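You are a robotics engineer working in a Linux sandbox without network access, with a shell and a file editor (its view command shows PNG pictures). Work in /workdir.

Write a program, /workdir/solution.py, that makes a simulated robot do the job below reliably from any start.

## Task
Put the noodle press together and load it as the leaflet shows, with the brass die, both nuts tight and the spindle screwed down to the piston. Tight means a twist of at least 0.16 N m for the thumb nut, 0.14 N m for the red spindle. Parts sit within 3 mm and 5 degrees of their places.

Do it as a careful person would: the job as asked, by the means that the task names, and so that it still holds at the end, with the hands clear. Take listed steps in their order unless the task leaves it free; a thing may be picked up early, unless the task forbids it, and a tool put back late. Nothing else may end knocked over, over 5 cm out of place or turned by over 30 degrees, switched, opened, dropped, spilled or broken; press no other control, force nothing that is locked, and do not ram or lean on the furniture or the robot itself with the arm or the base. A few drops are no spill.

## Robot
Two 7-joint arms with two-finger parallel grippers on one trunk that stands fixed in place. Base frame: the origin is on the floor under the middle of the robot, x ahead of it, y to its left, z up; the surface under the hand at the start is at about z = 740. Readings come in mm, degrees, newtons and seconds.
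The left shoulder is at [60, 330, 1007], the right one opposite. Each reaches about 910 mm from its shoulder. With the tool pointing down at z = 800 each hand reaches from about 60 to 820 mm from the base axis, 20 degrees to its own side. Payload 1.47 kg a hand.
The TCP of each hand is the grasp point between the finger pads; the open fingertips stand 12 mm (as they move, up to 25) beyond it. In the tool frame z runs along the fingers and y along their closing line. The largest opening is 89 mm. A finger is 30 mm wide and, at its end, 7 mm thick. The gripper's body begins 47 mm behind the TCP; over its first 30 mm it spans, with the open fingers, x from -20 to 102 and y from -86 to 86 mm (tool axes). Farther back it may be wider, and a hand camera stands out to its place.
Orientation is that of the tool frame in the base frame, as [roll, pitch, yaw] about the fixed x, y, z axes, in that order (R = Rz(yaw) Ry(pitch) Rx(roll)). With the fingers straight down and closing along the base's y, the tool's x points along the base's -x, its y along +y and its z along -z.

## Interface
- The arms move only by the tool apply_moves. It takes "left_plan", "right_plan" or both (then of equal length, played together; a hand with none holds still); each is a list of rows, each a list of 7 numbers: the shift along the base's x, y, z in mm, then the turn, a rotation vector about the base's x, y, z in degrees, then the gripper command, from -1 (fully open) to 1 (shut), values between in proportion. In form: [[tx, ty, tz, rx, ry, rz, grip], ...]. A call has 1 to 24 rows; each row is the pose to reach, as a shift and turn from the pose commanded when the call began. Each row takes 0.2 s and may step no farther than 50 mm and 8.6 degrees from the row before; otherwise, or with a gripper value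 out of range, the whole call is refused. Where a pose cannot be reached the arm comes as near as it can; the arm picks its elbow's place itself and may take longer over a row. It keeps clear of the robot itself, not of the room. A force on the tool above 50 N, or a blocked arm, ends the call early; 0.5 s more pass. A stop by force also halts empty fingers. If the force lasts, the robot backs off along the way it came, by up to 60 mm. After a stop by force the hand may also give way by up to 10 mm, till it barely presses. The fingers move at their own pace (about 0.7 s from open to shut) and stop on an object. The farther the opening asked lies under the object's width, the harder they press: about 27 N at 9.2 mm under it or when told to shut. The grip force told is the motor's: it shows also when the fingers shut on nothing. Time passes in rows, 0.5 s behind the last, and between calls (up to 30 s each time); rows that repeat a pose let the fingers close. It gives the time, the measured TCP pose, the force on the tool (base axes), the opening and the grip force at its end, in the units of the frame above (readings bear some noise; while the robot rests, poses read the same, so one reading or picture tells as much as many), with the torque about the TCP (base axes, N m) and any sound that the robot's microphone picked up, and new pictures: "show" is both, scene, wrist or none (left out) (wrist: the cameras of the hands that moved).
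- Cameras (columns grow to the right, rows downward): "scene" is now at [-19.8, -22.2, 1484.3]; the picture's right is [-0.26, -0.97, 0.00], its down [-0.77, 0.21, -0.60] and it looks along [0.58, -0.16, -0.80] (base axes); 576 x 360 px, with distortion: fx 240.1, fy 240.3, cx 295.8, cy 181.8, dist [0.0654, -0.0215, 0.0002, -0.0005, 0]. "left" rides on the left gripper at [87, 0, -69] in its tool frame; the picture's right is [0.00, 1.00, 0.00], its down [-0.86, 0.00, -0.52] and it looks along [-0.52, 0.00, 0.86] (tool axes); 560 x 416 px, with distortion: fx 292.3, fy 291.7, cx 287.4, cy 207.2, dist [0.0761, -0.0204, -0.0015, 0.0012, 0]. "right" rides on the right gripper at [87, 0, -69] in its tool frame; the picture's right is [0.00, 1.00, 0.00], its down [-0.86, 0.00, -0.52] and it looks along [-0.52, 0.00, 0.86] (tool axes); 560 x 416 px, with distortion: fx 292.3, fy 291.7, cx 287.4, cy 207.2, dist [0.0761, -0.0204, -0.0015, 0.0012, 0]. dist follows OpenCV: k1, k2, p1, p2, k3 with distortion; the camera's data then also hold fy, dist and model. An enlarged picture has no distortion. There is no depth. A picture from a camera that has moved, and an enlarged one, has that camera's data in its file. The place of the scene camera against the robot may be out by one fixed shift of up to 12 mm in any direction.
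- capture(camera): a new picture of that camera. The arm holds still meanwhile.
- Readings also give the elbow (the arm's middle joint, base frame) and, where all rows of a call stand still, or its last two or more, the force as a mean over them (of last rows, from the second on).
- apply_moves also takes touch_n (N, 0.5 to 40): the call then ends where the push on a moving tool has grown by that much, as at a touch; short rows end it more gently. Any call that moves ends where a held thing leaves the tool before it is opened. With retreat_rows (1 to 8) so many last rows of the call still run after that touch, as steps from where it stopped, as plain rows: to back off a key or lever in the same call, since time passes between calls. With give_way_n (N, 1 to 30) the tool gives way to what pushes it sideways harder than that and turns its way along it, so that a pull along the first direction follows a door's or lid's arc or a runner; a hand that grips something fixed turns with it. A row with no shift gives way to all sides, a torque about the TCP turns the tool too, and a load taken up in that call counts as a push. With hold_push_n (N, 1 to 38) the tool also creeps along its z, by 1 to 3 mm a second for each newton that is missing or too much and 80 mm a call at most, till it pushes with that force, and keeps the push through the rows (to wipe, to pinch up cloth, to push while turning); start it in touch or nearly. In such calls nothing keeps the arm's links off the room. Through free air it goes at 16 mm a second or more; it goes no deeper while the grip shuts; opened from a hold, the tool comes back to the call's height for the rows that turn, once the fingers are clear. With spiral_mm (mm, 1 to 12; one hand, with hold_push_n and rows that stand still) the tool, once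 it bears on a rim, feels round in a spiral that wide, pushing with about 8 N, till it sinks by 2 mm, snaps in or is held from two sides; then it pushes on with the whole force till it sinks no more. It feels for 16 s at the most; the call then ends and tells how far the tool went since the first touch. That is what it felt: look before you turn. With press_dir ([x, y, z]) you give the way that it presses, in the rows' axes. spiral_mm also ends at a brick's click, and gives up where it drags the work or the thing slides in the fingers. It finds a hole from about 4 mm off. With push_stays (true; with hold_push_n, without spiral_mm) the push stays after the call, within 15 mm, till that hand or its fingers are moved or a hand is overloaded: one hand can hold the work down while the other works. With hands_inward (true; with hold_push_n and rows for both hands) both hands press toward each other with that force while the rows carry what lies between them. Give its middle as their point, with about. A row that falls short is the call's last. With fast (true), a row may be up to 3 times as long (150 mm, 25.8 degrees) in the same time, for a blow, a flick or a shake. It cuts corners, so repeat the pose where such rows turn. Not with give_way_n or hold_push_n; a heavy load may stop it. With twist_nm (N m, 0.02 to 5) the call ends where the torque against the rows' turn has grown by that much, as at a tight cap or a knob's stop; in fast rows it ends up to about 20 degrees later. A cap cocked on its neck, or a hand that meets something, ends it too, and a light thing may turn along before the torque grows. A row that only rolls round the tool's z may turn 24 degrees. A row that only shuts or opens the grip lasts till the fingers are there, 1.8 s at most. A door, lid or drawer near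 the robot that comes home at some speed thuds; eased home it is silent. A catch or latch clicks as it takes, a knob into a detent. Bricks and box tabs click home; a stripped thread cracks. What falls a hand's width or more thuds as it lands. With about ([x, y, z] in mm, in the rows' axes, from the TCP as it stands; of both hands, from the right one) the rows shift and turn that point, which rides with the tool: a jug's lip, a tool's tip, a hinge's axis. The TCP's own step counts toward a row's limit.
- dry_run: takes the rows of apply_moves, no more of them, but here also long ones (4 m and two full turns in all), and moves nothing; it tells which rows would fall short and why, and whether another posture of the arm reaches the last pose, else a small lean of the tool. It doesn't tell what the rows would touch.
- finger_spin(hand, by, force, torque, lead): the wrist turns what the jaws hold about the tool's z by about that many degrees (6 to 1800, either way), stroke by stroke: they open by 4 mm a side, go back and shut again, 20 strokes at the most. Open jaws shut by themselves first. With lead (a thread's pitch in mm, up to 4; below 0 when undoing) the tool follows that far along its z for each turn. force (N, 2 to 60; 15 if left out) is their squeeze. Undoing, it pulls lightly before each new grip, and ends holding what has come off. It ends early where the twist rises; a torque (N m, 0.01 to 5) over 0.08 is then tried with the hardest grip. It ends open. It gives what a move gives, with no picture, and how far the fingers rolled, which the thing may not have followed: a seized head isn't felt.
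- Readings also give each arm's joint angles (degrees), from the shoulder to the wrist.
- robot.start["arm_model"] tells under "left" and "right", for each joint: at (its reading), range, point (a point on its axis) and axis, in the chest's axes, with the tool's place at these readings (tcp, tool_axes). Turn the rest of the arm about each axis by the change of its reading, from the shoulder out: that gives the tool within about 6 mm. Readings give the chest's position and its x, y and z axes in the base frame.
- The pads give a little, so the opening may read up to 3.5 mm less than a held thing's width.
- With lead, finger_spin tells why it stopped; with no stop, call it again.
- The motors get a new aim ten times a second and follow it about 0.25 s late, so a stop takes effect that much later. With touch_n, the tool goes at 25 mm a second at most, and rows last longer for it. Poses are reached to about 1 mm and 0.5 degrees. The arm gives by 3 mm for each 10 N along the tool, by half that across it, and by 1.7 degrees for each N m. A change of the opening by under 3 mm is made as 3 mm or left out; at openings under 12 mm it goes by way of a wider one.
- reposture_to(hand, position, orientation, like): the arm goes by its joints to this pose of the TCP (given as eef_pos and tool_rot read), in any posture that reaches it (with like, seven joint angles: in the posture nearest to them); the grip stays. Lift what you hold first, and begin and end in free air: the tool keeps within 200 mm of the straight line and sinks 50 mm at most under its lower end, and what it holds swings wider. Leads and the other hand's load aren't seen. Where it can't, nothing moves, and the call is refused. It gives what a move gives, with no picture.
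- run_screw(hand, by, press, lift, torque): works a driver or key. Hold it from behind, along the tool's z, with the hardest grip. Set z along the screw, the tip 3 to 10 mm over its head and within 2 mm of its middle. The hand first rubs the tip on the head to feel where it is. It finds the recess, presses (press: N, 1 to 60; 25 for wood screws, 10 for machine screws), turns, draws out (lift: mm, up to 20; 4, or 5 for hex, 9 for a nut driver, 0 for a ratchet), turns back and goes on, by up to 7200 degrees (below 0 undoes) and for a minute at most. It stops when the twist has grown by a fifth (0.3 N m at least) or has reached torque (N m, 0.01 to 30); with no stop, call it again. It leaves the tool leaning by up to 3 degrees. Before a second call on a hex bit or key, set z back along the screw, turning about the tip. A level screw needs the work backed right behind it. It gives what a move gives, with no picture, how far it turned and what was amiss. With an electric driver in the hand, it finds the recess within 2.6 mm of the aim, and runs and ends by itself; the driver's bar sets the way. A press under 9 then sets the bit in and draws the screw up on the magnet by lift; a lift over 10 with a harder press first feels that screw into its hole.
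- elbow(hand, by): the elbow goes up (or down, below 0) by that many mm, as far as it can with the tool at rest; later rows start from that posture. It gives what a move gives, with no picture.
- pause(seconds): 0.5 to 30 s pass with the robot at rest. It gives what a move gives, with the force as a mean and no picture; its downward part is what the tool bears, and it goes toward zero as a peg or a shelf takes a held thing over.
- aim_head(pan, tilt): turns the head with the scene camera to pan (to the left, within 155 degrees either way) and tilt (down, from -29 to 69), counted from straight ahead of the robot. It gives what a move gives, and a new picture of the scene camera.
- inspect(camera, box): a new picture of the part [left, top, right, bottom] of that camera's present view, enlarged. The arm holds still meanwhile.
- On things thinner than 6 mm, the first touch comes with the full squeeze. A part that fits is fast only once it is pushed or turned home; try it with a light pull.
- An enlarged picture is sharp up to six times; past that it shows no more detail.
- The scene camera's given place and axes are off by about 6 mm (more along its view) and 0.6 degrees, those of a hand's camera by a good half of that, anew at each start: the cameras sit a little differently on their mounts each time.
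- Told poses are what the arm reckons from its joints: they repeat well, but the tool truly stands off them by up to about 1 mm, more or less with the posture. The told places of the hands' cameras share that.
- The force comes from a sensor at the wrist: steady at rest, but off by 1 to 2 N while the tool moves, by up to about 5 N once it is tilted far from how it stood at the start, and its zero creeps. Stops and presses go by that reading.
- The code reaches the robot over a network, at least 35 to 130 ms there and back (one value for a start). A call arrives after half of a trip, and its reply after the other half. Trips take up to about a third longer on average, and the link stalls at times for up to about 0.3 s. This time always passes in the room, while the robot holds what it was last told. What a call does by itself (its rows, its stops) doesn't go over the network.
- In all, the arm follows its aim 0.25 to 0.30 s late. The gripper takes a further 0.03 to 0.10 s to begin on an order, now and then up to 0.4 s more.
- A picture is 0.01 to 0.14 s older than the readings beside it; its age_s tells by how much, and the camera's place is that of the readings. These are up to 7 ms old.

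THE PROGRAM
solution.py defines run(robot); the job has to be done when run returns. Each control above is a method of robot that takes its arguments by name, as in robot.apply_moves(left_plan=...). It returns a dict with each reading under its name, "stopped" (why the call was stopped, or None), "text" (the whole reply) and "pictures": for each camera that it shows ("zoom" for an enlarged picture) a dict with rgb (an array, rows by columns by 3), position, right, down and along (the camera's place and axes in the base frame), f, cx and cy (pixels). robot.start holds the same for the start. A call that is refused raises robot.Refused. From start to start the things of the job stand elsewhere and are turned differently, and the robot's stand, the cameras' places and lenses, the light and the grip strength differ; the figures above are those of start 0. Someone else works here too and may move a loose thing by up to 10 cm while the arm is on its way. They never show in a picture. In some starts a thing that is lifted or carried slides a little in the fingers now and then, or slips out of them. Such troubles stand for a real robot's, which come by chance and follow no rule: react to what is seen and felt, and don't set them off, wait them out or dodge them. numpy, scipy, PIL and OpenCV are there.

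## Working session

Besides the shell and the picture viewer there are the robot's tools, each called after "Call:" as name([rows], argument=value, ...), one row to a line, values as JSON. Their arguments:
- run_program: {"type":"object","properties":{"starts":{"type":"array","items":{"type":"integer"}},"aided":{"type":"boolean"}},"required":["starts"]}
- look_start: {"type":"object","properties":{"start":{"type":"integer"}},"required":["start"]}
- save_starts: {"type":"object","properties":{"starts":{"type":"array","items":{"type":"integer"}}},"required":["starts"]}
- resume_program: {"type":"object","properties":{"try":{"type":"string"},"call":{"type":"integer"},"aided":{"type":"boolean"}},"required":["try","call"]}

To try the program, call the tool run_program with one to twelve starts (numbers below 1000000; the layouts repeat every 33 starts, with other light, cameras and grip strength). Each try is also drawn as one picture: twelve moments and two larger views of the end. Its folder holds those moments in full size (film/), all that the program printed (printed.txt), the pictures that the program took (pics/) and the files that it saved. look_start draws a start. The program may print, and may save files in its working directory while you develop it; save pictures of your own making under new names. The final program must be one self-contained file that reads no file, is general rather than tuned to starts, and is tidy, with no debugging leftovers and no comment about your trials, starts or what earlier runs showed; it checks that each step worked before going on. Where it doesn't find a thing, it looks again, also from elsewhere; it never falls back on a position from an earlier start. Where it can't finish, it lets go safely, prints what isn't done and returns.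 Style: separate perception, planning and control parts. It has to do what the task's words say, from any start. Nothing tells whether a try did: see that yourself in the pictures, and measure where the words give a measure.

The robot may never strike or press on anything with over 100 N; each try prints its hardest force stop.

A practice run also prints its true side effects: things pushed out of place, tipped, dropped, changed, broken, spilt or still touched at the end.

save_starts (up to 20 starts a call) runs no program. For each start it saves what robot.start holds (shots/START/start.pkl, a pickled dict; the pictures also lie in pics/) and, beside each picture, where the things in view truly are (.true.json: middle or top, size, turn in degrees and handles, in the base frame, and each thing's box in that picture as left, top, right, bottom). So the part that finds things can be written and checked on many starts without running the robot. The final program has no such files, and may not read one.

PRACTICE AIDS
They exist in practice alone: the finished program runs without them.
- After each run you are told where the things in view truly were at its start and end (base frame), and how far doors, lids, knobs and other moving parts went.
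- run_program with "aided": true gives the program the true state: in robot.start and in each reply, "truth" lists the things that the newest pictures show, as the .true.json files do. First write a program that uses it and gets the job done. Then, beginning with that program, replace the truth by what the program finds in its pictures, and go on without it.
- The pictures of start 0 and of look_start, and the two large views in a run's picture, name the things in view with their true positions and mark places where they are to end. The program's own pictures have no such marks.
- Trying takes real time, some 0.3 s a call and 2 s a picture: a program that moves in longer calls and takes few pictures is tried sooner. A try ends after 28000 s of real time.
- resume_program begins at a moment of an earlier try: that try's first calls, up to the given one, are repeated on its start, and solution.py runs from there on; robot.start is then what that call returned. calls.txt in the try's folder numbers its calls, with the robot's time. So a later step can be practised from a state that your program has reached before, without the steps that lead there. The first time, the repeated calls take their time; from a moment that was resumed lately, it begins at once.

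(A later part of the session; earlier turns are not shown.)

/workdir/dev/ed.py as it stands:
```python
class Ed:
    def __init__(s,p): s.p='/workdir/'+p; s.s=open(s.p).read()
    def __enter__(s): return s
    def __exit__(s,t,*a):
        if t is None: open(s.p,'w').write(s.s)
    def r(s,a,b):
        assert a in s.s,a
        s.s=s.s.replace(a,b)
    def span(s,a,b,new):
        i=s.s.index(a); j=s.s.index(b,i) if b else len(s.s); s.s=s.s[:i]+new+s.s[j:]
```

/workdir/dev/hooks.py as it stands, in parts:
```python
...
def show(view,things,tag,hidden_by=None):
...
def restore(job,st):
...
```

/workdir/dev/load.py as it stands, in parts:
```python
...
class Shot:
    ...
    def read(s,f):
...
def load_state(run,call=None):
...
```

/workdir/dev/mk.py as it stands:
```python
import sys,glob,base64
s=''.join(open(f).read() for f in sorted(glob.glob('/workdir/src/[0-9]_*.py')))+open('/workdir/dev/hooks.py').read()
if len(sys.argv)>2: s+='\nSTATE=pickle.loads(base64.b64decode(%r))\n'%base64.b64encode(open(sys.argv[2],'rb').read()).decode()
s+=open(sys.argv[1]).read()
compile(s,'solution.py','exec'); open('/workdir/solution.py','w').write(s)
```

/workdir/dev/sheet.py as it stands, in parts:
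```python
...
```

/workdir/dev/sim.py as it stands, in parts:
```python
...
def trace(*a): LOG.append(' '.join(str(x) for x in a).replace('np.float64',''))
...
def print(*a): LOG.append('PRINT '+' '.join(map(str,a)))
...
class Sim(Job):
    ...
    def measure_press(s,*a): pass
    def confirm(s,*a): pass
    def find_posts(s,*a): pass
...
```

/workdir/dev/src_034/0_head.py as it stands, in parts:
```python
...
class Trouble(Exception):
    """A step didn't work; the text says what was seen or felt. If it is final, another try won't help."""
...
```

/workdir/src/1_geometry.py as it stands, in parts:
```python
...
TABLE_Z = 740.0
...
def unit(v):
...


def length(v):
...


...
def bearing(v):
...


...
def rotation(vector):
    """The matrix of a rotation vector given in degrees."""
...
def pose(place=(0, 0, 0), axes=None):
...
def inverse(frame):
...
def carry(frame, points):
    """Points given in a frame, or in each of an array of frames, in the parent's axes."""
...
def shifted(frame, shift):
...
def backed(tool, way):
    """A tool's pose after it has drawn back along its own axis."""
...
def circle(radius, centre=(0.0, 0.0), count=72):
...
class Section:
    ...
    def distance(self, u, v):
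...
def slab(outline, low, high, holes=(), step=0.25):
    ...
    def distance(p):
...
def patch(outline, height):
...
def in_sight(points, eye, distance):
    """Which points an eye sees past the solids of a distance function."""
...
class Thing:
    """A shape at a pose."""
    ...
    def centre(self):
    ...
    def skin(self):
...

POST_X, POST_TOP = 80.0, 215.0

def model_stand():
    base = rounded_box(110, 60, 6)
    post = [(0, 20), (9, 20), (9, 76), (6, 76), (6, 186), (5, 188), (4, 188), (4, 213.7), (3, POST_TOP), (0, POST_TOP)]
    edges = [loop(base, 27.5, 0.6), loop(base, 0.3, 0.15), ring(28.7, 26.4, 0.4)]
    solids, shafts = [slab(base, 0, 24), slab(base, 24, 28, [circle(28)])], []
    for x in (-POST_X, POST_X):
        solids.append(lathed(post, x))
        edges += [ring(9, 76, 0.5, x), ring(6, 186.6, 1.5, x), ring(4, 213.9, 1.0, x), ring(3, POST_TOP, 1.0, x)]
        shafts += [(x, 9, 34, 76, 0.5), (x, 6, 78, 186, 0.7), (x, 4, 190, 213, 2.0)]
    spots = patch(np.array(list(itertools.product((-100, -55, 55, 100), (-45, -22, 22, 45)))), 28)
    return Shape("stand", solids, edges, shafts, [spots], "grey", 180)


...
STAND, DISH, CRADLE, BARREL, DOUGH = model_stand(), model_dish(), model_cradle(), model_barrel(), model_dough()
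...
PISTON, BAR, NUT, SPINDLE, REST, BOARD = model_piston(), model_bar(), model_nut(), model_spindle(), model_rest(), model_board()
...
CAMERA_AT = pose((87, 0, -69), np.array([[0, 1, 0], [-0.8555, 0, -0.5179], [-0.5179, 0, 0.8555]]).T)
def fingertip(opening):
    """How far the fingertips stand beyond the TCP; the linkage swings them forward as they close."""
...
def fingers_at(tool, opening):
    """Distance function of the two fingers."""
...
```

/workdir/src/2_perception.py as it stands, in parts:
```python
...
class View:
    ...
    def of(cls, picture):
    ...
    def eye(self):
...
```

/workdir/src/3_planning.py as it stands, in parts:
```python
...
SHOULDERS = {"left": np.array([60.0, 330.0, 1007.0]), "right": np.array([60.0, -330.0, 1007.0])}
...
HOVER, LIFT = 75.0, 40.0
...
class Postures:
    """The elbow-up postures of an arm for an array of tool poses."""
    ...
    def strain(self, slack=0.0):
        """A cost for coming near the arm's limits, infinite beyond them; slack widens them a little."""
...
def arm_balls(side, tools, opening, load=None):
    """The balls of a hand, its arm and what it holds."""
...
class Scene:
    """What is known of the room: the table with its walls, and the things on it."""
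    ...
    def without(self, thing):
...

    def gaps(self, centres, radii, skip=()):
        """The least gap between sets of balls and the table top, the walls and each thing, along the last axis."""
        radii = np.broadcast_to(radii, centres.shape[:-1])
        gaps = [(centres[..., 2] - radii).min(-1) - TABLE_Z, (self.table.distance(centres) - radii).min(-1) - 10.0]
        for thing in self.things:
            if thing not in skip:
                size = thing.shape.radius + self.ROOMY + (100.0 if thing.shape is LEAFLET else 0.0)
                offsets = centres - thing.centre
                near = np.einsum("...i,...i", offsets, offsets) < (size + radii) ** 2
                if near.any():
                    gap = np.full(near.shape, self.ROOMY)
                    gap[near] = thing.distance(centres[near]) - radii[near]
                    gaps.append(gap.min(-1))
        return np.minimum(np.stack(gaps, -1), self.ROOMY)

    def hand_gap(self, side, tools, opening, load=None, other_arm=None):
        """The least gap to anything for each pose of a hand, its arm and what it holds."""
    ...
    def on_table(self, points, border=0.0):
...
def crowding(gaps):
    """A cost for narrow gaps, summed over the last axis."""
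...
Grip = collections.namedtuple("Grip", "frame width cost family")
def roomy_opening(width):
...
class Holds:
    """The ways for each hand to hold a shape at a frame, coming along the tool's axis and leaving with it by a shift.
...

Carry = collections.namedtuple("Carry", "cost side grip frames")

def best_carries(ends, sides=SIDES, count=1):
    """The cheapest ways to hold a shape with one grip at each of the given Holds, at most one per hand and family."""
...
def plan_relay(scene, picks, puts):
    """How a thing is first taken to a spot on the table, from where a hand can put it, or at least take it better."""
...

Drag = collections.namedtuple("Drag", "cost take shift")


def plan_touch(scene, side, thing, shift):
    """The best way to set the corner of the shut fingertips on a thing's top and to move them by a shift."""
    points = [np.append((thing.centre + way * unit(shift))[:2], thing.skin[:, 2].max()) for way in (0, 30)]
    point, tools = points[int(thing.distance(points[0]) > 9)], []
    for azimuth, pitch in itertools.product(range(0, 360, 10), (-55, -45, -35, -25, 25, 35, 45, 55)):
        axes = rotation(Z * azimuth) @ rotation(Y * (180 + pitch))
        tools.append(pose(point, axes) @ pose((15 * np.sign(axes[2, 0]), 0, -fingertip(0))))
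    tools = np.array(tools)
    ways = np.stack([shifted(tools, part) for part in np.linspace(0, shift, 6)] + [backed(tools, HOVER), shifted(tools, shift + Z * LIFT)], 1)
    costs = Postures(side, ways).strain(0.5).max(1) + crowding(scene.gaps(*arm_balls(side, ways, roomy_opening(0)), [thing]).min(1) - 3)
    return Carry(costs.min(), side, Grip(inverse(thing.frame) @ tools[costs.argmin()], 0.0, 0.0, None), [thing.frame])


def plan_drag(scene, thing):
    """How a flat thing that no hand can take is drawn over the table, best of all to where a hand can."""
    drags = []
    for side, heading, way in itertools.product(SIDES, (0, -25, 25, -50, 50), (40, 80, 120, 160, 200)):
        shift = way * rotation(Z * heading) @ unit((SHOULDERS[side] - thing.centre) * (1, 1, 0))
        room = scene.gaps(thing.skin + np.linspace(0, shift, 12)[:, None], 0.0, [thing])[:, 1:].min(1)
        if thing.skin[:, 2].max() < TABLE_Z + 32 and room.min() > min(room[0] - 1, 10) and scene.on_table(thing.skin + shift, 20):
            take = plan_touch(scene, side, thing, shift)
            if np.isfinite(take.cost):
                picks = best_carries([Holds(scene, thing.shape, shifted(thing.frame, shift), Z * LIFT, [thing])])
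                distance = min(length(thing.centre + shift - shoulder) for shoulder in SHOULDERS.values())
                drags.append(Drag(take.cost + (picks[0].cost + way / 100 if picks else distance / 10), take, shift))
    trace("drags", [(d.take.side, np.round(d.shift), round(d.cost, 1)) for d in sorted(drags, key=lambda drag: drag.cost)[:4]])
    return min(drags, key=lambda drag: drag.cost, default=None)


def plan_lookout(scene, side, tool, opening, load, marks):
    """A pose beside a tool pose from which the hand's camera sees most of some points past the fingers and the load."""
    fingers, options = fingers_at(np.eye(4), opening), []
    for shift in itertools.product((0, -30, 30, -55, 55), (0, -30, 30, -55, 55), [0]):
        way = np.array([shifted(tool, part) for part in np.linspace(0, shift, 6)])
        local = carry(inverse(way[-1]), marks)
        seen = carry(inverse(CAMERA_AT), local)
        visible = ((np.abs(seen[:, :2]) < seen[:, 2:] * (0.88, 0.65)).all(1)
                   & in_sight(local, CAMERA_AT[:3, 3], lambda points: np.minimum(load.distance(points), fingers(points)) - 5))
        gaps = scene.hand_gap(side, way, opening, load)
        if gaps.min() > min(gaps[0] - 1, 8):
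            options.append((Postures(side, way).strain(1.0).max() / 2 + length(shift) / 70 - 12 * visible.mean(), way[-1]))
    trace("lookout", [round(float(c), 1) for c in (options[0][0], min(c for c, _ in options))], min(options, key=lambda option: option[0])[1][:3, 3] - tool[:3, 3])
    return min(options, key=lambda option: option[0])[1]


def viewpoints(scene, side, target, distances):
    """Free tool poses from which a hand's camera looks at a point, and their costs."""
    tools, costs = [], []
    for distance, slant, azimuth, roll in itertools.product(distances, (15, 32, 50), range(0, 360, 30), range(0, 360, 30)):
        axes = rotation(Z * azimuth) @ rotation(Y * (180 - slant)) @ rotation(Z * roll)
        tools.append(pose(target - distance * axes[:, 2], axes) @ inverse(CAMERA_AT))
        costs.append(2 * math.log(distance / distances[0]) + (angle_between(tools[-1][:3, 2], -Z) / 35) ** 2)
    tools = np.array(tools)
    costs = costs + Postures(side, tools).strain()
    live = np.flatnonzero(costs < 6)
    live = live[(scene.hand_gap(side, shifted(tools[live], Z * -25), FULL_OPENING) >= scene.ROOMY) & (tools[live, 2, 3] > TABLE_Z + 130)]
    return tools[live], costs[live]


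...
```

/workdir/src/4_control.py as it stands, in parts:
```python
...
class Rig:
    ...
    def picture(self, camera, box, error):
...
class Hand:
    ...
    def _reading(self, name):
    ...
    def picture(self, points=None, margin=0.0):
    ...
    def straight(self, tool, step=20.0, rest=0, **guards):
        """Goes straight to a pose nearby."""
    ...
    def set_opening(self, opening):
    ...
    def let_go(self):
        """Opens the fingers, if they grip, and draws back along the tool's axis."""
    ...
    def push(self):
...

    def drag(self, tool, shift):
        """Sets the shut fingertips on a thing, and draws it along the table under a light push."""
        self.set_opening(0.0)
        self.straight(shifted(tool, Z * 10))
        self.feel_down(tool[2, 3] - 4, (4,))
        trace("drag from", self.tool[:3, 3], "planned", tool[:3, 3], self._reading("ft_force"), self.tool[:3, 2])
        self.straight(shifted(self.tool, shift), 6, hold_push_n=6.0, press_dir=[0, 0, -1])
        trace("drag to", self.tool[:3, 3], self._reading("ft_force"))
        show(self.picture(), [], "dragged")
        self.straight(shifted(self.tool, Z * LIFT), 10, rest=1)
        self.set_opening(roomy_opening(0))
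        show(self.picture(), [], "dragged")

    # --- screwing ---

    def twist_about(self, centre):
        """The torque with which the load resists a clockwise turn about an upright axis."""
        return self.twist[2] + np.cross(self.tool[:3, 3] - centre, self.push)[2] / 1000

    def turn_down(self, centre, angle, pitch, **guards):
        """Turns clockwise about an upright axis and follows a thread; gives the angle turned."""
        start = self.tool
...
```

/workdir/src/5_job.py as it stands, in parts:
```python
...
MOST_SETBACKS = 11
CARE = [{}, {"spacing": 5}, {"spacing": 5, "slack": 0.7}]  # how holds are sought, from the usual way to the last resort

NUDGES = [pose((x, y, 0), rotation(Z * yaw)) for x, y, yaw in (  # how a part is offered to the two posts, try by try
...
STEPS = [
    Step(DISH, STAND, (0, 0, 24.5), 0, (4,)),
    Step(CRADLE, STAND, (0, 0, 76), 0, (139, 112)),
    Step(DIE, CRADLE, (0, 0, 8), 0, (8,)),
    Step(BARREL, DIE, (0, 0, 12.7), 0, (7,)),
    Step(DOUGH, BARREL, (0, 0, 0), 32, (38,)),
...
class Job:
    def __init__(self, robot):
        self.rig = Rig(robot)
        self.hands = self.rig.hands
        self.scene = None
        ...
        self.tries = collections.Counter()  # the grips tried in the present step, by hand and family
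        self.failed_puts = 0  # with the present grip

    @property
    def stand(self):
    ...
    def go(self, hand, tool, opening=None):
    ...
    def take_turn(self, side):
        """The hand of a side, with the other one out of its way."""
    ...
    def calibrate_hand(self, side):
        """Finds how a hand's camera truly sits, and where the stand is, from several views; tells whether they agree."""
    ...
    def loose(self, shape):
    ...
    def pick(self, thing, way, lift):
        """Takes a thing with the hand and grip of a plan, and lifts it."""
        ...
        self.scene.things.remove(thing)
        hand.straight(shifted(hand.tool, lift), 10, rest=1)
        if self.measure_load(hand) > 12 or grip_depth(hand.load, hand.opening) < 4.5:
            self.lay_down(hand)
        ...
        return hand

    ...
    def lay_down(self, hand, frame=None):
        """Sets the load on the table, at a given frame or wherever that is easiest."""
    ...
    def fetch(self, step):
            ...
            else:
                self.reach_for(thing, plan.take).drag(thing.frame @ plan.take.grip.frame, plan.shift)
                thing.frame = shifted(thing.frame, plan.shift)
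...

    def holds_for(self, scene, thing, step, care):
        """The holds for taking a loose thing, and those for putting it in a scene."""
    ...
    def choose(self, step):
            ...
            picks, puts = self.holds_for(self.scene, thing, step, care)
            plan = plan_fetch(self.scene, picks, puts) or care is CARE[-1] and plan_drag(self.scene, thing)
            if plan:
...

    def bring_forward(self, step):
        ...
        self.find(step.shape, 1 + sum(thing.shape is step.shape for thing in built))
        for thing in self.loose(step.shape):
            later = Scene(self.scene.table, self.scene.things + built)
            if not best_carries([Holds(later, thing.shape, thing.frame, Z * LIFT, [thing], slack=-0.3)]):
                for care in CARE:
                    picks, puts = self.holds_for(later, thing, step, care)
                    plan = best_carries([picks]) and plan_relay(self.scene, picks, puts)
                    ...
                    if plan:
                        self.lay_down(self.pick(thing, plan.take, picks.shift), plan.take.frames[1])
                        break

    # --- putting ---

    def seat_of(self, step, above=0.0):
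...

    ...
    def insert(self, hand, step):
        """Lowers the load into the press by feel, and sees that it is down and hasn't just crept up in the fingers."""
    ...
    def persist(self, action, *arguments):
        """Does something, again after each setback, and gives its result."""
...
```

```bash
cd /workdir && export OMP_NUM_THREADS=1 && cat > dev/g11.py <<'E'
exec(open('/workdir/dev/load.py').read())
job=load_state('034_start42',79); sc=job.scene
nut=max(sc.of(NUT),key=lambda t:t.centre[0]); st=job.stand
point=np.append(nut.centre[:2],757); rows=[]
for az,p in itertools.product(range(0,360,5),[s*a for s in(-1,1) for a in range(14,40,2)]):
    axes=rotation(Z*az)@rotation(Y*(180+p)); T=pose(point,axes)@pose((15*np.sign(axes[2,0]),0,-fingertip(0)))
    P=Postures('left',T)
    if np.isfinite(P.strain(.5)):
        u=unit((SHOULDERS['left']-point)*(1,1,0))
        rows.append((*[round(float(sc.gaps(*arm_balls('left',shifted(T,u*w)[None],14),[nut])[0,1:].min()),1) for w in (0,15,30,45)],az,p,round(float(P.reach))))
rows.sort(key=lambda r:-min(r[:3])); print(*rows[:6],sep='\n')
for w in (15,25,40):
  for h in (0,-30,30):
    f=shifted(nut.frame,w*rotation(Z*h)@u); print(w,h,[(lambda x:x and round(float(x[0].cost),1))(best_carries([Holds(sc,NUT,f,Z*LIFT,[nut],**c)])) for c in CARE])
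E
python3 dev/g11.py
```

```text
(-5.8, -11.5, -16.7, -17.6, 180, 36, 636)
(-10.8, -16.7, -20.2, -18.9, 180, 38, 632)
(-12.3, -19.5, -21.8, -19.0, 175, 34, 639)
(-15.7, -22.7, -24.4, -20.4, 175, 36, 633)
(-6.4, -16.1, -24.6, -28.1, 5, -36, 640)
(-6.4, -16.1, -24.6, -28.1, 185, 36, 640)
15 0 [[], [], []]
15 -30 [[], [], 9.0]
15 30 [[], [], []]
25 0 [[], [], 8.3]
25 -30 [[], [], []]
25 30 [[], [], 8.6]
40 0 [[], 8.2, 6.9]
40 -30 [[], [], 7.4]
40 30 [[], 15.0, 7.2]
```

```bash
cd /workdir && export OMP_NUM_THREADS=1 && cat > /tmp/e.py <<'E'
import sys; sys.path.insert(0,'/workdir/dev')
from ed import Ed
with Ed('src/1_geometry.py') as e:
    e.r('POST_X, POST_TOP = 80.0, 215.0','POST_X, POST_TOP, RECESS = 80.0, 215.0, 24.0')
    e.r('[slab(base, 0, 24), slab(base, 24, 28, [circle(28)])]','[slab(base, 0, RECESS), slab(base, RECESS, 28, [circle(28)])]')
with Ed('src/3_planning.py') as e:
    e.r('''    def gaps(self, centres''','''    def adding(self, *things):
        return Scene(self.table, self.things + list(things))

    def gaps(self, centres''')
    e.span('''Drag = collections''','''def plan_lookout''','''Drag = collections.namedtuple("Drag", "cost take shift")


def cost_to_take(scene, thing, **care):
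    """The cost of the best hold on a loose thing, infinite if there is none."""
    holds = Holds(scene, thing.shape, thing.frame, Z * LIFT, [thing], **care)
    return min((way.cost for way in best_carries([holds])), default=np.inf)


def plan_drag(scene, thing, shift):
    """The best way to draw a flat thing, or the stand by its recess, over the table with the corner of the shut fingertips."""
    room = scene.gaps(thing.skin + np.linspace(0, shift, 12)[:, None], 0.0, [thing])[:, 1:].min(1)
    if room.min() < min(room[0] - 1, 10) or not scene.on_table(thing.skin + shift, 20):
        return Drag(np.inf, None, shift)
    if thing.shape is STAND:
        point = carry(thing.frame, Z * RECESS) + 14 * unit(shift)
    else:
        points = [np.append((thing.centre + way * unit(shift))[:2], thing.skin[:, 2].max()) for way in (0, 30)]
        point = points[int(thing.distance(points[0]) > 9)]
    attitudes = [rotation(Z * azimuth) @ rotation(Y * (180 + pitch))
                 for azimuth in range(0, 360, 10) for pitch in (-55, -45, -35, -25, 25, 35, 45, 55)]
    tools = np.array([pose(point, axes) @ pose((15 * np.sign(axes[2, 0]), 0, -fingertip(0))) for axes in attitudes])
    coming = np.stack([backed(tools, HOVER), shifted(tools, Z * 12), shifted(tools, Z * LIFT)], 1)
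    ways = np.concatenate([np.stack([shifted(tools, part) for part in np.linspace(0, shift, 6)], 1), coming, shifted(coming[:, 2:], shift)], 1)
    drags = []
    for side in SIDES:
        gaps = [scene.gaps(*arm_balls(side, poses, roomy_opening(0)), skip).min(1) for poses, skip in ((coming, ()), (ways, [thing]))]
        costs = Postures(side, ways).strain(0.5).max(1) + np.maximum(*[crowding(each - 3) for each in gaps])
        grip = Grip(inverse(thing.frame) @ tools[costs.argmin()], 0.0, 0.0, None)
        drags.append(Drag(costs.min() + length(shift) / 100, Carry(0.0, side, grip, [thing.frame]), shift))
    return min(drags, key=lambda drag: drag.cost)


def best_drag(scene, thing, shifts, cost_after):
    """Of the drags by some shifts, the one that is cheapest together with a cost of the moved thing; None if there is none."""
    drags = [drag for drag in (plan_drag(scene, thing, shift) for shift in shifts) if np.isfinite(drag.cost)]
    costs = [drag.cost + cost_after(Thing(thing.shape, shifted(thing.frame, drag.shift))) for drag in drags]
    trace("drags", [(d.take.side, np.round(d.shift), round(d.cost, 1), round(c, 1)) for c, d in sorted(zip(costs, drags), key=lambda pair: pair[0])[:4]])
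    return drags[np.argmin(costs)] if np.isfinite(costs).any() else None


def plan_drag_nearer(scene, thing):
    """How a flat thing that no hand can take is drawn nearer, best of all to where a hand can."""
    shifts = [way * rotation(Z * heading) @ unit((SHOULDERS[side] - thing.centre) * (1, 1, 0))
              for side in SIDES for heading in (0, -25, 25, -50, 50) for way in (40, 80, 120, 160, 200)]

    def cost_after(moved):
        return min(cost_to_take(scene.without(thing), moved), *[length(moved.centre - each) / 10 for each in SHOULDERS.values()])
    return best_drag(scene, thing, shifts, cost_after) if thing.skin[:, 2].max() < TABLE_Z + 32 else None


def plan_drag_aside(scene, stand, thing):
    """How the bare stand is drawn aside, so that a hand can take a thing behind its posts."""
    def cost_after(moved):
        costs = [cost_to_take(scene.without(stand).adding(moved), thing, **care) for care in CARE[1:]]
        return min(costs[0], costs[1] + 10)
    return best_drag(scene, stand, np.vstack([patch(circle(way, count=12), 0) for way in (40, 55, 80)]), cost_after)


''')
    e.r('''Carry = collections.namedtuple("Carry"''','''CARE = [{}, {"spacing": 5}, {"spacing": 5, "slack": 0.7}]  # how holds are sought, from the usual way to the last resort
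Carry = collections.namedtuple("Carry"''')
with Ed('src/4_control.py') as e:
    e.r('''    def drag(self, tool, shift):
        """Sets the shut fingertips on a thing, and draws it along the table under a light push."""''','''    def drag(self, tool, shift, push):
        """Sets the shut fingertips on a thing, and draws it along the table under a push."""''')
    e.r('hold_push_n=6.0, press_dir=[0, 0, -1])\n        trace("drag to"','hold_push_n=push, press_dir=[0, 0, -1])\n        trace("drag to"')
with Ed('src/5_job.py') as e:
    e.r('''CARE = [{}, {"spacing": 5}, {"spacing": 5, "slack": 0.7}]  # how holds are sought, from the usual way to the last resort\n''','')
    e.r('and plan_drag(self.scene, thing)','and plan_drag_nearer(self.scene, thing)')
    e.r('plan.take.grip.frame, plan.shift)','plan.take.grip.frame, plan.shift, 6.0)')
    e.r('''        self.failed_puts = 0  # with the present grip
''','''        self.failed_puts = 0  # with the present grip
        self.stand_home = None  # where the stand belongs while it is drawn aside
''')
    e.span('''        for thing in self.loose(step.shape):
            later =''','''                for care in CARE:
                    picks, puts = self.holds_for(later''','''        later = self.scene.adding(*built)
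        for thing in self.loose(step.shape):
            if np.isinf(cost_to_take(later, thing, slack=-0.3)) or self.stand_home is not None:
                self.make_way(thing)
''')
    e.r('''    # --- putting ---
''','''    def make_way(self, thing):
        """Draws the bare stand aside, if it keeps both hands from a thing."""
        blocked, free = (cost_to_take(scene, thing, **CARE[-1]) for scene in (self.scene, self.scene.without(self.stand)))
        plan = np.isinf(blocked) and np.isfinite(free) and plan_drag_aside(self.scene, self.stand, thing)
        if plan:
            self.stand_home = self.stand.centre if self.stand_home is None else self.stand_home
            self.drag_stand(plan)

    def put_stand_back(self):
        for _ in range(3):
            if self.stand_home is not None and length(self.stand_home - self.stand.centre) > 20:
                plan = plan_drag(self.scene, self.stand, self.stand_home - self.stand.centre)
                if np.isfinite(plan.cost):
                    self.drag_stand(plan)
        self.stand_home = None

    def drag_stand(self, plan):
        hand, tool = self.take_turn(plan.take.side), self.stand.frame @ plan.take.grip.frame
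        self.go(hand, backed(tool, HOVER), roomy_opening(0))
        hand.drag(tool, plan.shift, 14.0)
        self.stand.frame = shifted(self.stand.frame, plan.shift)
        trace("stand expected", self.stand.frame[:3, 3], bearing(self.stand.frame[:3, 0]))
        self.calibrate_hand(hand.side)

    # --- putting ---
''')
    e.r('''                        self.lay_down(self.pick(thing, plan.take, picks.shift), plan.take.frames[1])
                        break
''','''                        self.lay_down(self.pick(thing, plan.take, picks.shift), plan.take.frames[1])
                        break
        self.put_stand_back()
''')
E
python3 /tmp/e.py && grep -n "def bring_forward" -A22 src/5_job.py
```

```text
365:    def bring_forward(self, step):
366-        """Moves a step's part to a free spot, if it couldn't be taken any more once the press has grown."""
367-        built = [Thing(earlier.shape, self.seat_of(earlier)) for earlier in STEPS[:STEPS.index(step)]]
368-        for hand in self.hands.values():
369-            if hand.load is not None:
370-                self.lay_down(hand)
371-        self.find(step.shape, 1 + sum(thing.shape is step.shape for thing in built))
372-        later = self.scene.adding(*built)
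373-        for thing in self.loose(step.shape):
374-            if np.isinf(cost_to_take(later, thing, slack=-0.3)) or self.stand_home is not None:
375-                self.make_way(thing)
376-                for care in CARE:
377-                    picks, puts = self.holds_for(later, thing, step, care)
378-                    plan = best_carries([picks]) and plan_relay(self.scene, picks, puts)
379-                    trace("forward", thing.shape.name, care, plan and plan.cost)
380-                    if plan:
381-                        self.lay_down(self.pick(thing, plan.take, picks.shift), plan.take.frames[1])
382-                        break
383-        self.put_stand_back()
384-
385-    def make_way(self, thing):
386-        """Draws the bare stand aside, if it keeps both hands from a thing."""
387-        blocked, free = (cost_to_take(scene, thing, **CARE[-1]) for scene in (self.scene, self.scene.without(self.stand)))
```

```bash
cd /workdir && export OMP_NUM_THREADS=1 && cat > /tmp/e.py <<'E'
import sys; sys.path.insert(0,'/workdir/dev')
from ed import Ed
with Ed('src/5_job.py') as e:
    e.r('self.stand_home = None  # where the stand belongs while it is drawn aside','self.homes = []  # where the stand belongs, while it is drawn aside')
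    e.span('''            if np.isinf(cost_to_take(later''','''    def drag_stand''','''            if self.homes or np.isinf(cost_to_take(later, thing, slack=-0.3)):
                self.make_way(thing)
                for care in CARE:
                    picks, puts = self.holds_for(later, thing, step, care)
                    plan = best_carries([picks]) and plan_relay(self.scene.adding(*self.homes), picks, puts)
                    trace("forward", thing.shape.name, care, plan and plan.cost)
                    if plan:
                        self.lay_down(self.pick(thing, plan.take, picks.shift), plan.take.frames[1])
                        break
                self.put_stand_back()

    def make_way(self, thing):
        """Draws the bare stand aside, if it keeps both hands from a thing."""
        blocked, free = (cost_to_take(scene, thing, **CARE[-1]) for scene in (self.scene, self.scene.without(self.stand)))
        plan = np.isinf(blocked) and np.isfinite(free) and plan_drag_aside(self.scene, self.stand, thing)
        if plan:
            self.homes = self.homes or [Thing(STAND, self.stand.frame)]
            self.drag_stand(plan)

    def put_stand_back(self):
        for home in self.homes * 3:
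            plan = plan_drag(self.scene, self.stand, (home.centre - self.stand.centre) * (1, 1, 0))
            if length(plan.shift) > 20 and np.isfinite(plan.cost):
                self.drag_stand(plan)
        self.homes = []

''')
    e.r('''        hand.straight(shifted(hand.tool, lift), 10, rest=1)
''','''        if hand.straight(shifted(hand.tool, lift), 10, rest=1, **({} if thing.lies_on_table else {"touch_n": 15.0})):
            self.scene.things.append(hand.held)
            hand.let_go()
            raise Trouble(f"the {thing.shape.name} is caught on something")
''')
E
python3 /tmp/e.py; sed -i 's/    def confirm(s,\*a): pass/    def confirm(s,*a): pass\n    def calibrate_hand(s,*a): pass/' dev/sim.py; (python3 dev/sim.py '[9]' v | grep -E "^9|drags|forward|lookout|stand exp|setback" | cut -c1-330) & python3 dev/sim.py 0 9 > /tmp/s0.txt; wait; cat /tmp/s0.txt
```

```text
9 ok cpu 61 t 366 wind 0 over 0 {} 
drags [('right', array([-55.,   0.,   0.]), (1.0), (9.8)), ('right', array([-48., -27.,   0.]), (1.3), (10.2)), ('right', array([-40.,   0.,   0.]), (0.9), (10.6)), ('right', array([-35., -20.,   0.])
stand expected [625. 150. 740.] 91.0
forward thumb nut {} 17.203559302747074
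stand expected [680. 150. 740.] 91.0
lookout [0.0, -4.9] [30.  0.  0.]
lookout [0.0, -5.2] [-55.   0.   0.]
lookout [-5.4, -9.5] [-55. -30.   0.]
0 ok cpu 26 t 251 wind 0 over 0 {} 
1 ok cpu 19 t 263 wind 0 over 0 {} 
2 ok cpu 20 t 274 wind 0 over 0 {} 
3 ok cpu 21 t 241 wind 1 over 0 {} 
4 ok cpu 24 t 245 wind 0 over 0 {} 
5 ok cpu 41 t 279 wind 0 over 0 {} 
6 ok cpu 17 t 264 wind 0 over 0 {} 
7 ok cpu 18 t 248 wind 0 over 0 {} 
8 ok cpu 17 t 249 wind 0 over 0 {} 
```

```bash
cd /workdir && export OMP_NUM_THREADS=1 && cat > /tmp/e.py <<'E'
import sys; sys.path.insert(0,'/workdir/dev')
from ed import Ed
with Ed('src/3_planning.py') as e:
    e.span('def plan_lookout','def viewpoints','''def plan_lookout(scene, side, tool, opening, load, marks):
    """A pose near a tool pose from which the hand's camera sees most of some points past the fingers and the load."""
    shifts = np.array(list(itertools.product(*[(0, -30, 30, -55, 55, -80, 80)] * 2, (0, 25, 50))), float)
    ways = np.array([[shifted(tool, part) for part in np.linspace(0, shift, 7)] for shift in shifts])
    local, fingers = carry(inverse(tool), (marks - shifts[:, None]).reshape(-1, 3)), fingers_at(np.eye(4), opening)
    seen = carry(inverse(CAMERA_AT), local)
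    visible = ((np.abs(seen[:, :2]) < seen[:, 2:] * (0.9, 0.67)).all(1)
               & in_sight(local, CAMERA_AT[:3, 3], lambda points: np.minimum(load.distance(points), fingers(points)) - 3))
    gaps = scene.hand_gap(side, ways, opening, load)
    costs = (Postures(side, ways).strain(1.0).max(1) / 2 + np.linalg.norm(shifts, axis=1) / 50
             - 12 * visible.reshape(len(shifts), -1).mean(1))
    best = np.where(gaps.min(1) > min(gaps[0, 0] - 1, 8), costs, np.inf).argmin()
    trace("lookout", load.shape.name, shifts[best], visible.reshape(len(shifts), -1).mean(1)[[0, best]])
    return ways[best, -1]


''')
E
python3 /tmp/e.py; for r in "0 10" "10 20"; do (python3 dev/sim.py $r v | grep -E "^[0-9]+ |lookout" | sed 's/lookout//' | tr -s ' ' | awk '/^[0-9]/{printf "\n"} {printf "%s |", $0}' > "/tmp/s${r:0:1}.txt") & done; wait; cat /tmp/s0.txt /tmp/s1.txt
```

```text
0 ok cpu 27 t 251 wind 0 over 0 {}  | cradle [55. 80. 25.] [0. 1.] | cross bar [-55. -55. 50.] [0.08 1. ] | spindle [-30. -30. 0.] [0.48 1. ] |
1 ok cpu 18 t 263 wind 0 over 0 {}  | cradle [-80. -55. 0.] [0. 0.88] | cross bar [-80. 0. 50.] [0.09 0.93] | spindle [-80. -80. 25.] [0.76 0.98] |
2 ok cpu 20 t 272 wind 0 over 0 {}  | cradle [80. 0. 50.] [0. 0.83] | cross bar [-80. 0. 25.] [0.08 1. ] | spindle [ 80. -30. 0.] [0.43 1. ] |
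3 ok cpu 21 t 240 wind 1 over 0 {}  | cradle [80. 80. 25.] [0. 0.92] | cross bar [ 0. -80. 50.] [0.08 1. ] | spindle [-30. -30. 0.] [0.81 0.99] |
4 ok cpu 24 t 246 wind 0 over 0 {}  | cradle [-80. -30. 0.] [0. 0.62] | cross bar [80. 0. 50.] [0.08 1. ] | spindle [ 80. -55. 25.] [0.81 0.99] |
5 ok cpu 41 t 280 wind 0 over 0 {}  | cradle [80. 30. 25.] [0. 0.98] | cross bar [-80. -30. 50.] [0. 1.] | spindle [-55. -30. 0.] [0.43 1. ] |
6 ok cpu 19 t 261 wind 0 over 0 {}  | cradle [30. 80. 50.] [0. 0.8] | cross bar [-55. -80. 25.] [0.09 1. ] | spindle [-30. -80. 0.] [0.4 1. ] |
7 ok cpu 20 t 245 wind 0 over 0 {}  | cradle [80. 30. 25.] [0. 0.99] | cross bar [-80. -30. 25.] [0.08 1. ] | spindle [-55. -80. 0.] [0.52 1. ] |
8 ok cpu 18 t 249 wind 0 over 0 {}  | cradle [-55. -80. 25.] [0. 0.99] | cross bar [-30. -80. 25.] [0.04 1. ] | spindle [ 0. -55. 0.] [0.43 0.99] |
9 ok cpu 56 t 368 wind 0 over 0 {}  | cradle [-80. -55. 0.] [0. 0.73] | cross bar [-80. 30. 50.] [0.01 0.98] | spindle [-80. 0. 0.] [0.49 1. ] |
10 ok cpu 26 t 287 wind 0 over 0 {}  | cradle [-80. -80. 25.] [0. 0.92] | cross bar [-80. 30. 50.] [0.11 0.93] | spindle [-80. 0. 0.] [0.51 0.99] |
11 ok cpu 21 t 281 wind 0 over 0 {}  | cradle [80. 80. 0.] [0. 1.] | cross bar [ 0. 80. 50.] [0. 1.] | spindle [ 0. -55. 0.] [0.7 1. ] |
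12 ok cpu 19 t 250 wind 0 over 0 {}  | cradle [30. 80. 0.] [0. 0.83] | cross bar [-55. -55. 25.] [0.01 0.98] | spindle [-30. 0. 0.] [0.92 1. ] |
13 ok cpu 23 t 231 wind 0 over 0 {}  | cradle [ 0. -80. 50.] [0. 0.66] | cross bar [ 0. -80. 25.] [0.08 1. ] | spindle [ 30. -55. 0.] [0.68 0.98] |
14 ok cpu 21 t 247 wind 0 over 0 {}  | cradle [-80. -30. 0.] [0. 0.98] | cross bar [-80. 0. 50.] [0.08 1. ] | spindle [0. 0. 0.] [0.82 0.82] |
15 ok cpu 20 t 252 wind 0 over 0 {}  | cradle [ 30. -80. 25.] [0. 0.99] | cross bar [-30. 80. 25.] [0.08 1. ] | spindle [ 30. -30. 0.] [0.61 0.99] |
16 ok cpu 21 t 261 wind 0 over 0 {}  | cradle [80. 0. 50.] [0. 0.81] | cross bar [-80. 0. 25.] [0.08 1. ] | spindle [0. 0. 0.] [0.81 0.81] |
17 ok cpu 23 t 277 wind 0 over 0 {}  | cradle [-80. 0. 25.] [0. 0.74] | cross bar [-80. -55. 50.] [0.01 1. ] | spindle [-80. -55. 0.] [0.75 0.97] |
18 ok cpu 21 t 265 wind 0 over 0 {}  | cradle [-80. -30. 0.] [0. 0.77] | cross bar [-80. 30. 50.] [0.08 1. ] | spindle [ 80. -55. 25.] [0.82 0.99] |
19 ok cpu 30 t 281 wind 0 over 0 {}  | cradle [-80. -80. 0.] [0. 0.84] | cross bar [80. 0. 50.] [0.08 1. ] | spindle [-80. -55. 25.] [0.8 0.98] |
```

```bash
cd /workdir && cat > dev/x8.py <<'E'
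def run(robot):
    job=Job(robot); restore(job,STATE)
    try: job.persist(job.bring_forward,STEPS[7])
    except Trouble as t: trace('GAVE UP',t)
    except Exception: traceback.print_exc()
E
ls runs/034_start42/state*| tr '\n' ' '; grep -v " J " runs/034_start42/log.txt | grep -E "== step|PRINT" | head -14 | tr '\n' ' '
```

```text
runs/034_start42/state_c101.pkl runs/034_start42/state_c123.pkl runs/034_start42/state_c154.pkl runs/034_start42/state_c18.pkl runs/034_start42/state_c182.pkl runs/034_start42/state_c205.pkl runs/034_start42/state_c237.pkl runs/034_start42/state_c263.pkl runs/034_start42/state_c28.pkl runs/034_start42/state_c38.pkl runs/034_start42/state_c413.pkl runs/034_start42/state_c416.pkl runs/034_start42/state_c419.pkl runs/034_start42/state_c422.pkl runs/034_start42/state_c425.pkl runs/034_start42/state_c428.pkl runs/034_start42/state_c431.pkl runs/034_start42/state_c434.pkl runs/034_start42/state_c437.pkl runs/034_start42/state_c440.pkl runs/034_start42/state_c443.pkl runs/034_start42/state_c446.pkl runs/034_start42/state_c447.pkl runs/034_start42/state_c55.pkl runs/034_start42/state_c7.pkl runs/034_start42/state_c79.pkl [7 19s] == step 0 [18 38s] == step 0 [28 63s] == step 0 [38 74s] == step 0 [38 74s] == step 0 [38 74s] == step 0 [38 74s] == step 0 [38 74s] == step 0 [38 74s] == step 0 [38 74s] == step 0 [38 74s] == step 0 [55 133s] == step 0 [79 166s] == step 0 [79 166s] == step 0 
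```

```bash
cd /workdir && python3 dev/mk.py dev/x8.py runs/034_start42/state_c79.pkl
```

```text
(no output)
```

Call:
resume_program(try="034_start42", call=79, aided=true)

```text
start 42: the program ran to its end; ended at 347 s after 69 calls; force stops 0; side effects: none; picture: runs/036_start42/film.png
truly, at the start (base frame, mm): noodle press stand middle [680.0, 150.0, 847.0], turned 91.0 degrees; noodle dish middle [504.0, 202.0, 759.0], turned 75.0 degrees; wooden cradle middle [667.0, 371.0, 748.0], turned 145.0 degrees; brass die middle [472.0, 389.0, 750.0], turned 27.0 degrees; steel barrel middle [697.0, -315.0, 775.0], turned 154.0 degrees; rice dough middle [509.0, 10.0, 766.0], turned 79.0 degrees; piston middle [574.0, -317.0, 757.0], turned 134.0 degrees; cross bar middle [640.0, -146.0, 749.0], turned -94.0 degrees; thumb nut middle [886.0, -66.0, 748.0], turned -154.0 degrees; thumb nut middle [862.0, 95.0, 748.0], turned 2.0 degrees; red spindle middle [713.0, -22.0, 756.0], turned 74.0 degrees; dough board middle [557.0, -206.0, 742.0], turned -87.0 degrees; spindle rest middle [736.0, -181.0, 755.0], turned -87.0 degrees
truly, at the end (base frame, mm): noodle press stand middle [661.0, 152.0, 847.0], turned 84.0 degrees; noodle dish middle [504.0, 202.0, 759.0], turned 75.0 degrees; wooden cradle middle [667.0, 371.0, 748.0], turned 145.0 degrees; brass die middle [472.0, 389.0, 750.0], turned 27.0 degrees; steel barrel middle [697.0, -315.0, 775.0], turned 154.0 degrees; rice dough middle [509.0, 10.0, 766.0], turned 79.0 degrees; piston middle [574.0, -317.0, 757.0], turned 134.0 degrees; cross bar middle [640.0, -146.0, 749.0], turned -94.0 degrees; thumb nut middle [590.0, -9.0, 748.0], turned -82.0 degrees; thumb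 nut middle [501.0, -100.0, 748.0], turned 7.0 degrees; red spindle middle [728.0, -24.0, 756.0], turned 16.0 degrees; spindle rest middle [736.0, -181.0, 755.0], turned -87.0 degrees; dough board middle [557.0, -206.0, 742.0], turned -87.0 degrees; noodle press leaflet middle [911.0, 387.0, 873.0], turned -81.0 degrees
```

```bash
cd /workdir && grep -v " J " runs/036_start42/log.txt | grep -v " err " | cut -c1-200; grep -h "spindle" runs/034_start42/log.txt | head -3 | cut -c1-150; python3 dev/sheet.py 036 dragged
```

```text
[80 169s] == step 0
[80 169s] drags [('right', ([-55.,   0.,   0.]), (1.0), (10.1)), ('left', ([48., 27.,  0.]), (1.6), (11.5)), ('left', ([55.,  0.,  0.]), (2.0), (12.2)), ('left', ([35., 20.,  0.]), (1.4), (12.6))]
[85 212s] drag from [664.6 149.5 793. ] planned [663.83 149.77 792.48] [-0.6  1.1  2.3] [ 0.57 -0.   -0.82]
[86 215s] drag to [621.4 147.3 794.1] [10.6 -1.1 17.4]
[90 218s] stand expected [624.46 149.77 740.  ] 91.21
[103 245s] calibrated right [1.69 1.91 0.19] [-0.1   0.03  0.1 ] 0.62 [646.44 146.41 740.  ] 89.62
[103 245s] forward thumb nut {} []
[103 245s] forward thumb nut {'spacing': 5} []
[103 245s] forward thumb nut {'spacing': 5, 'slack': 0.7} 17.27
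[107 270s] look thumb nut (([-0.27,  0.45, -0.04]), 0.9, 2.36, 0.58, 0.0)
[112 278s] closed thumb nut 30.00 28.1 push [-0.1  0.1  0.1]
[114 280s] load [ 0.37 -0.52 -0.32] [-0.12 -0.09 -0.09] 0.90 depth 9.00
[117 288s] load [-0.31 -0.02  0.05] [ 0.   -0.68  0.  ] 0.92 depth 9.00
[131 317s] drag from [654.1 148.6 792.1] planned [653.82 147.83 791.76] [-1.1  1.4  3.3] [ 0.7  -0.   -0.71]
[132 319s] drag to [681.  155.1 793.1] [-15.1  -4.5  16. ]
[136 322s] stand expected [679.46 149.77 740.  ] 89.62
[148 347s] calibrated right [ 1.79  1.59 -0.03] [-0.11  0.06  0.05] 0.61 [661.74 151.3  740.  ] 83.84
[38 74s]    found spindle rest [ 736.71 -181.23  754.2 ] 0 0.86 2.29 0.82
[38 74s]    found spindle [712.02 -23.16 755.99] 71 0.50 1.43 0.43
[446 893s] PRINT not done: thumb nut, spindle
4
```

View /tmp/a.png

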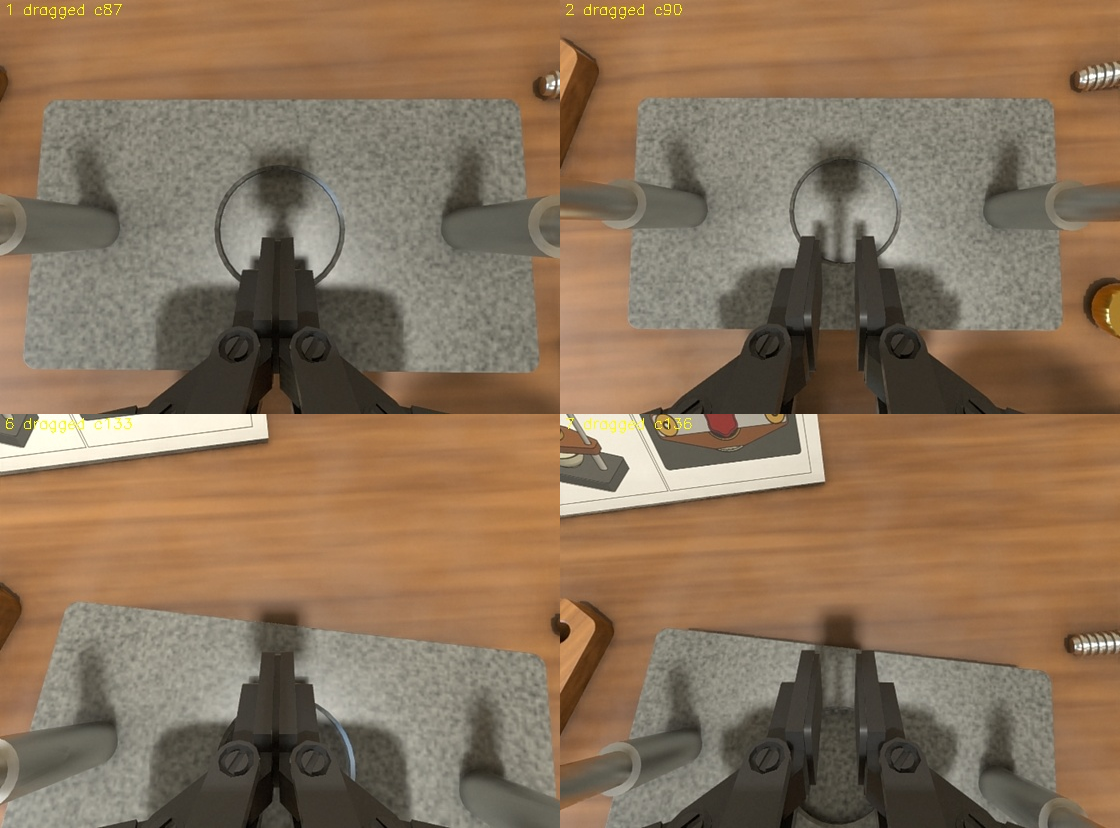

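```bash
cd /workdir && cat > dev/moved.py <<'E'
"""usage: moved.py RUNPREFIX : things that moved while they weren't the part in work"""
import glob,pickle,sys,numpy as np
for d in sorted(sum([glob.glob('/workdir/runs/%s*'%a) for a in sys.argv[1:]],[])):
    last={}; out=[]
    for f in sorted(glob.glob(d+'/v*.pkl')):
        s=pickle.load(open(f,'rb'))
        for q in s['truth'] or []:
            if 'nut' in q['name']: continue
            c=np.array(q['centre']); n=q['name']
            if n in last and last[n][0][2]<(790 if 'stand' not in n and 'leaflet' not in n else 900) and abs(c[2]-last[n][0][2])<8 and np.linalg.norm(c-last[n][0])>2.5:
                out.append('%s %.0fmm c%d-%d'%(n.split()[-1],np.linalg.norm(c-last[n][0]),last[n][1],s['calls']))
            last[n]=(c,s['calls'])
    print(d.split('/')[-1],'; '.join(out))
E
python3 dev/moved.py 034 036
```

```text
034_start14 
034_start34 
034_start38 cradle 9mm c74-87; bar 117mm c214-219; bar 4mm c219-222
034_start42 
034_start43 dish 82mm c38-47; bar 300mm c254-258
034_start45 
034_start46 
034_start48 
034_start5 die 96mm c103-112; bar 117mm c210-215; bar 4mm c215-218; stand 4mm c595-597; dish 3mm c595-597
034_start51 
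034_start52 cradle 93mm c64-71; cradle 16mm c75-89
034_start9 stand 15mm c282-291; dish 15mm c282-291; spindle 15mm c282-291
036_start42 stand 4mm c87-90; stand 16mm c117-133
```

```bash
cd /workdir && python3 - <<'E'
import glob,pickle
for run in ('034_start42','036_start42','034_start9'):
  last=None
  for f in sorted(glob.glob('/workdir/runs/%s/v*.pkl'%run)):
    s=pickle.load(open(f,'rb'))
    for q in s['truth'] or []:
        if q['name']=='red spindle' and (q['centre'],q['yaw'])!=last: last=(q['centre'],q['yaw']); print(run,f[-16:],s['calls'],last)
E
grep -v " J " runs/034_start5/log.txt | awk -F'[][ ]' '$2>=590 && $2<=612' | cut -c1-170 | head -40
```

```text
034_start42 42/v001_head.pkl 38 ([713.0, -22.0, 756.0], 74.0)
036_start42 v001_dragged.pkl 87 ([727.0, -24.0, 756.0], 17.0)
036_start42 v002_dragged.pkl 90 ([728.0, -24.0, 756.0], 16.0)
034_start9 t9/v001_head.pkl 38 ([713.0, -22.0, 756.0], 74.0)
034_start9 /v065_search.pkl 291 ([728.0, -24.0, 756.0], 16.0)
[590 1045s] PRINT setback: the spindle doesn't catch its thread
[590 1045s] == step 9
[595 1049s]       err [ 1.49 -0.82  0.2 ]
[595 1049s] load [-0.82 -0.3   0.83] [0.19 0.86 0.15] 0.77 depth 13.00
[597 1054s]       err [ 0.59  3.   -0.7 ]
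[597 1054s] load [-9.77  0.12 10.71] [ 0.89  7.76 -0.16] 0.74 depth 8.00
[597 1054s] PRINT setback: the spindle has slid in the fingers
[597 1054s] == step 9
[602 1059s]       err [ 0.75  0.34 -0.31]
[602 1059s] load [-0.73 -0.1  -2.55] [ 0.26 -4.59  0.24] 0.80 depth 9.00
[607 1072s]       err [0.1  0.51 0.07]
[607 1072s] load [-0.21 -0.54 -0.19] [-0.31 -0.73 -0.53] 0.80 depth 9.00
[611 1080s] plans spindle [('Carry', (7.7), 'left', (0, 30, 180))]
```

```bash
cd /workdir && export OMP_NUM_THREADS=1 && cat > /tmp/e.py <<'E'
import sys; sys.path.insert(0,'/workdir/dev')
from ed import Ed
with Ed('src/4_control.py') as e:
    e.span('''        self.straight(shifted(self.tool, shift), 6, hold_push_n''','''    # --- screwing''','''        end = self.tool[:3, 3] + shift
        for _ in range(3):
            left = (end - self.tool[:3, 3]) * (1, 1, 0)
            if length(left) > 4:
                self.straight(shifted(self.tool, left), 6, rest=2, hold_push_n=push, press_dir=[0, 0, -1])
                trace("drag to", self.tool[:3, 3], self._reading("ft_force"))
        show(self.picture(), [], "dragged")
        self.straight(shifted(self.tool, Z * LIFT), 10, rest=1)
        self.set_opening(roomy_opening(0))

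''')
with Ed('src/5_job.py') as e:
    e.r('''    def drag_stand(self, plan):
''','''    def drag_stand(self, plan):
        """Draws the stand along, allowing for the fingertips' way to the rim of its recess, and measures it anew."""
''')
    e.r('hand.drag(tool, plan.shift, 14.0)','hand.drag(tool, plan.shift + 10 * unit(plan.shift), 14.0)')
E
python3 /tmp/e.py; sed -n 1,25p dev/g4.py | cut -c1-220; ls runs/034_start46/v*look*.pkl | tail -14 | tr '\n' ' '
```

```text
exec(open('/workdir/dev/load.py').read())
if sys.argv[1]=='head':
  for f in sorted(glob.glob('/workdir/runs/02[67]_*/v*_head.pkl')):
    s=Shot.__new__(Shot); s.read(f); t0=time.time()
    sc=Scene(s.scene.table,s.scene.of(LEAFLET)+s.press); F=find_missing(s.view,sc)
    old=[t for t in s.things if t not in sc.things]
    print(f[14:26],len(old),len(F),'lost',[t.shape.name for t in old if not any(n.shape is t.shape and length(n.centre-t.centre)<3 for n in F)],'new',[t.shape.name for t in F if not any(n.shape is t.shape and length(n.ce
else:
  for f in sorted(glob.glob('/workdir/runs/02[67]_*/v*_suspect.pkl')+glob.glob('/workdir/runs/033_*/v*.pkl')):
    s=Shot.__new__(Shot); s.read(f); v=s.view
    sh=s.shown[0].shape if s.shown else BAR if '033' in f else STEPS[len(s.press)-1].shape
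    sc=Scene(s.scene.table,[t for t in s.things if t.shape is not sh or t in s.press])
    c=v.on_plane(np.array(v.rgb.shape[1::-1])/2.,TABLE_Z)[:2]; t0=time.time()
    F=suspects(v,sh,around(c,130),sc,s.fingers)
    tr=[q['centre'] for q in s.d['truth'] or [] if NAMES.get(q['name']) is sh]
    print(f[14:-4],sh.name,len(tr),[(round(lean(t.frame)),round(t.trust,2),round(min([length(t.centre-q) for q in tr],default=999))) for t in F[:3]],'%.1fs'%(time.time()-t0),flush=True)
runs/034_start46/v053_look.pkl runs/034_start46/v060_look.pkl runs/034_start46/v067_look.pkl runs/034_start46/v068_look.pkl runs/034_start46/v073_look.pkl runs/034_start46/v074_look.pkl runs/034_start46/v079_look.pkl runs/034_start46/v080_look.pkl runs/034_start46/v085_look.pkl runs/034_start46/v086_look.pkl runs/034_start46/v091_look.pkl runs/034_start46/v092_look.pkl runs/034_start46/v093_look.pkl runs/034_start46/v094_look.pkl 
```

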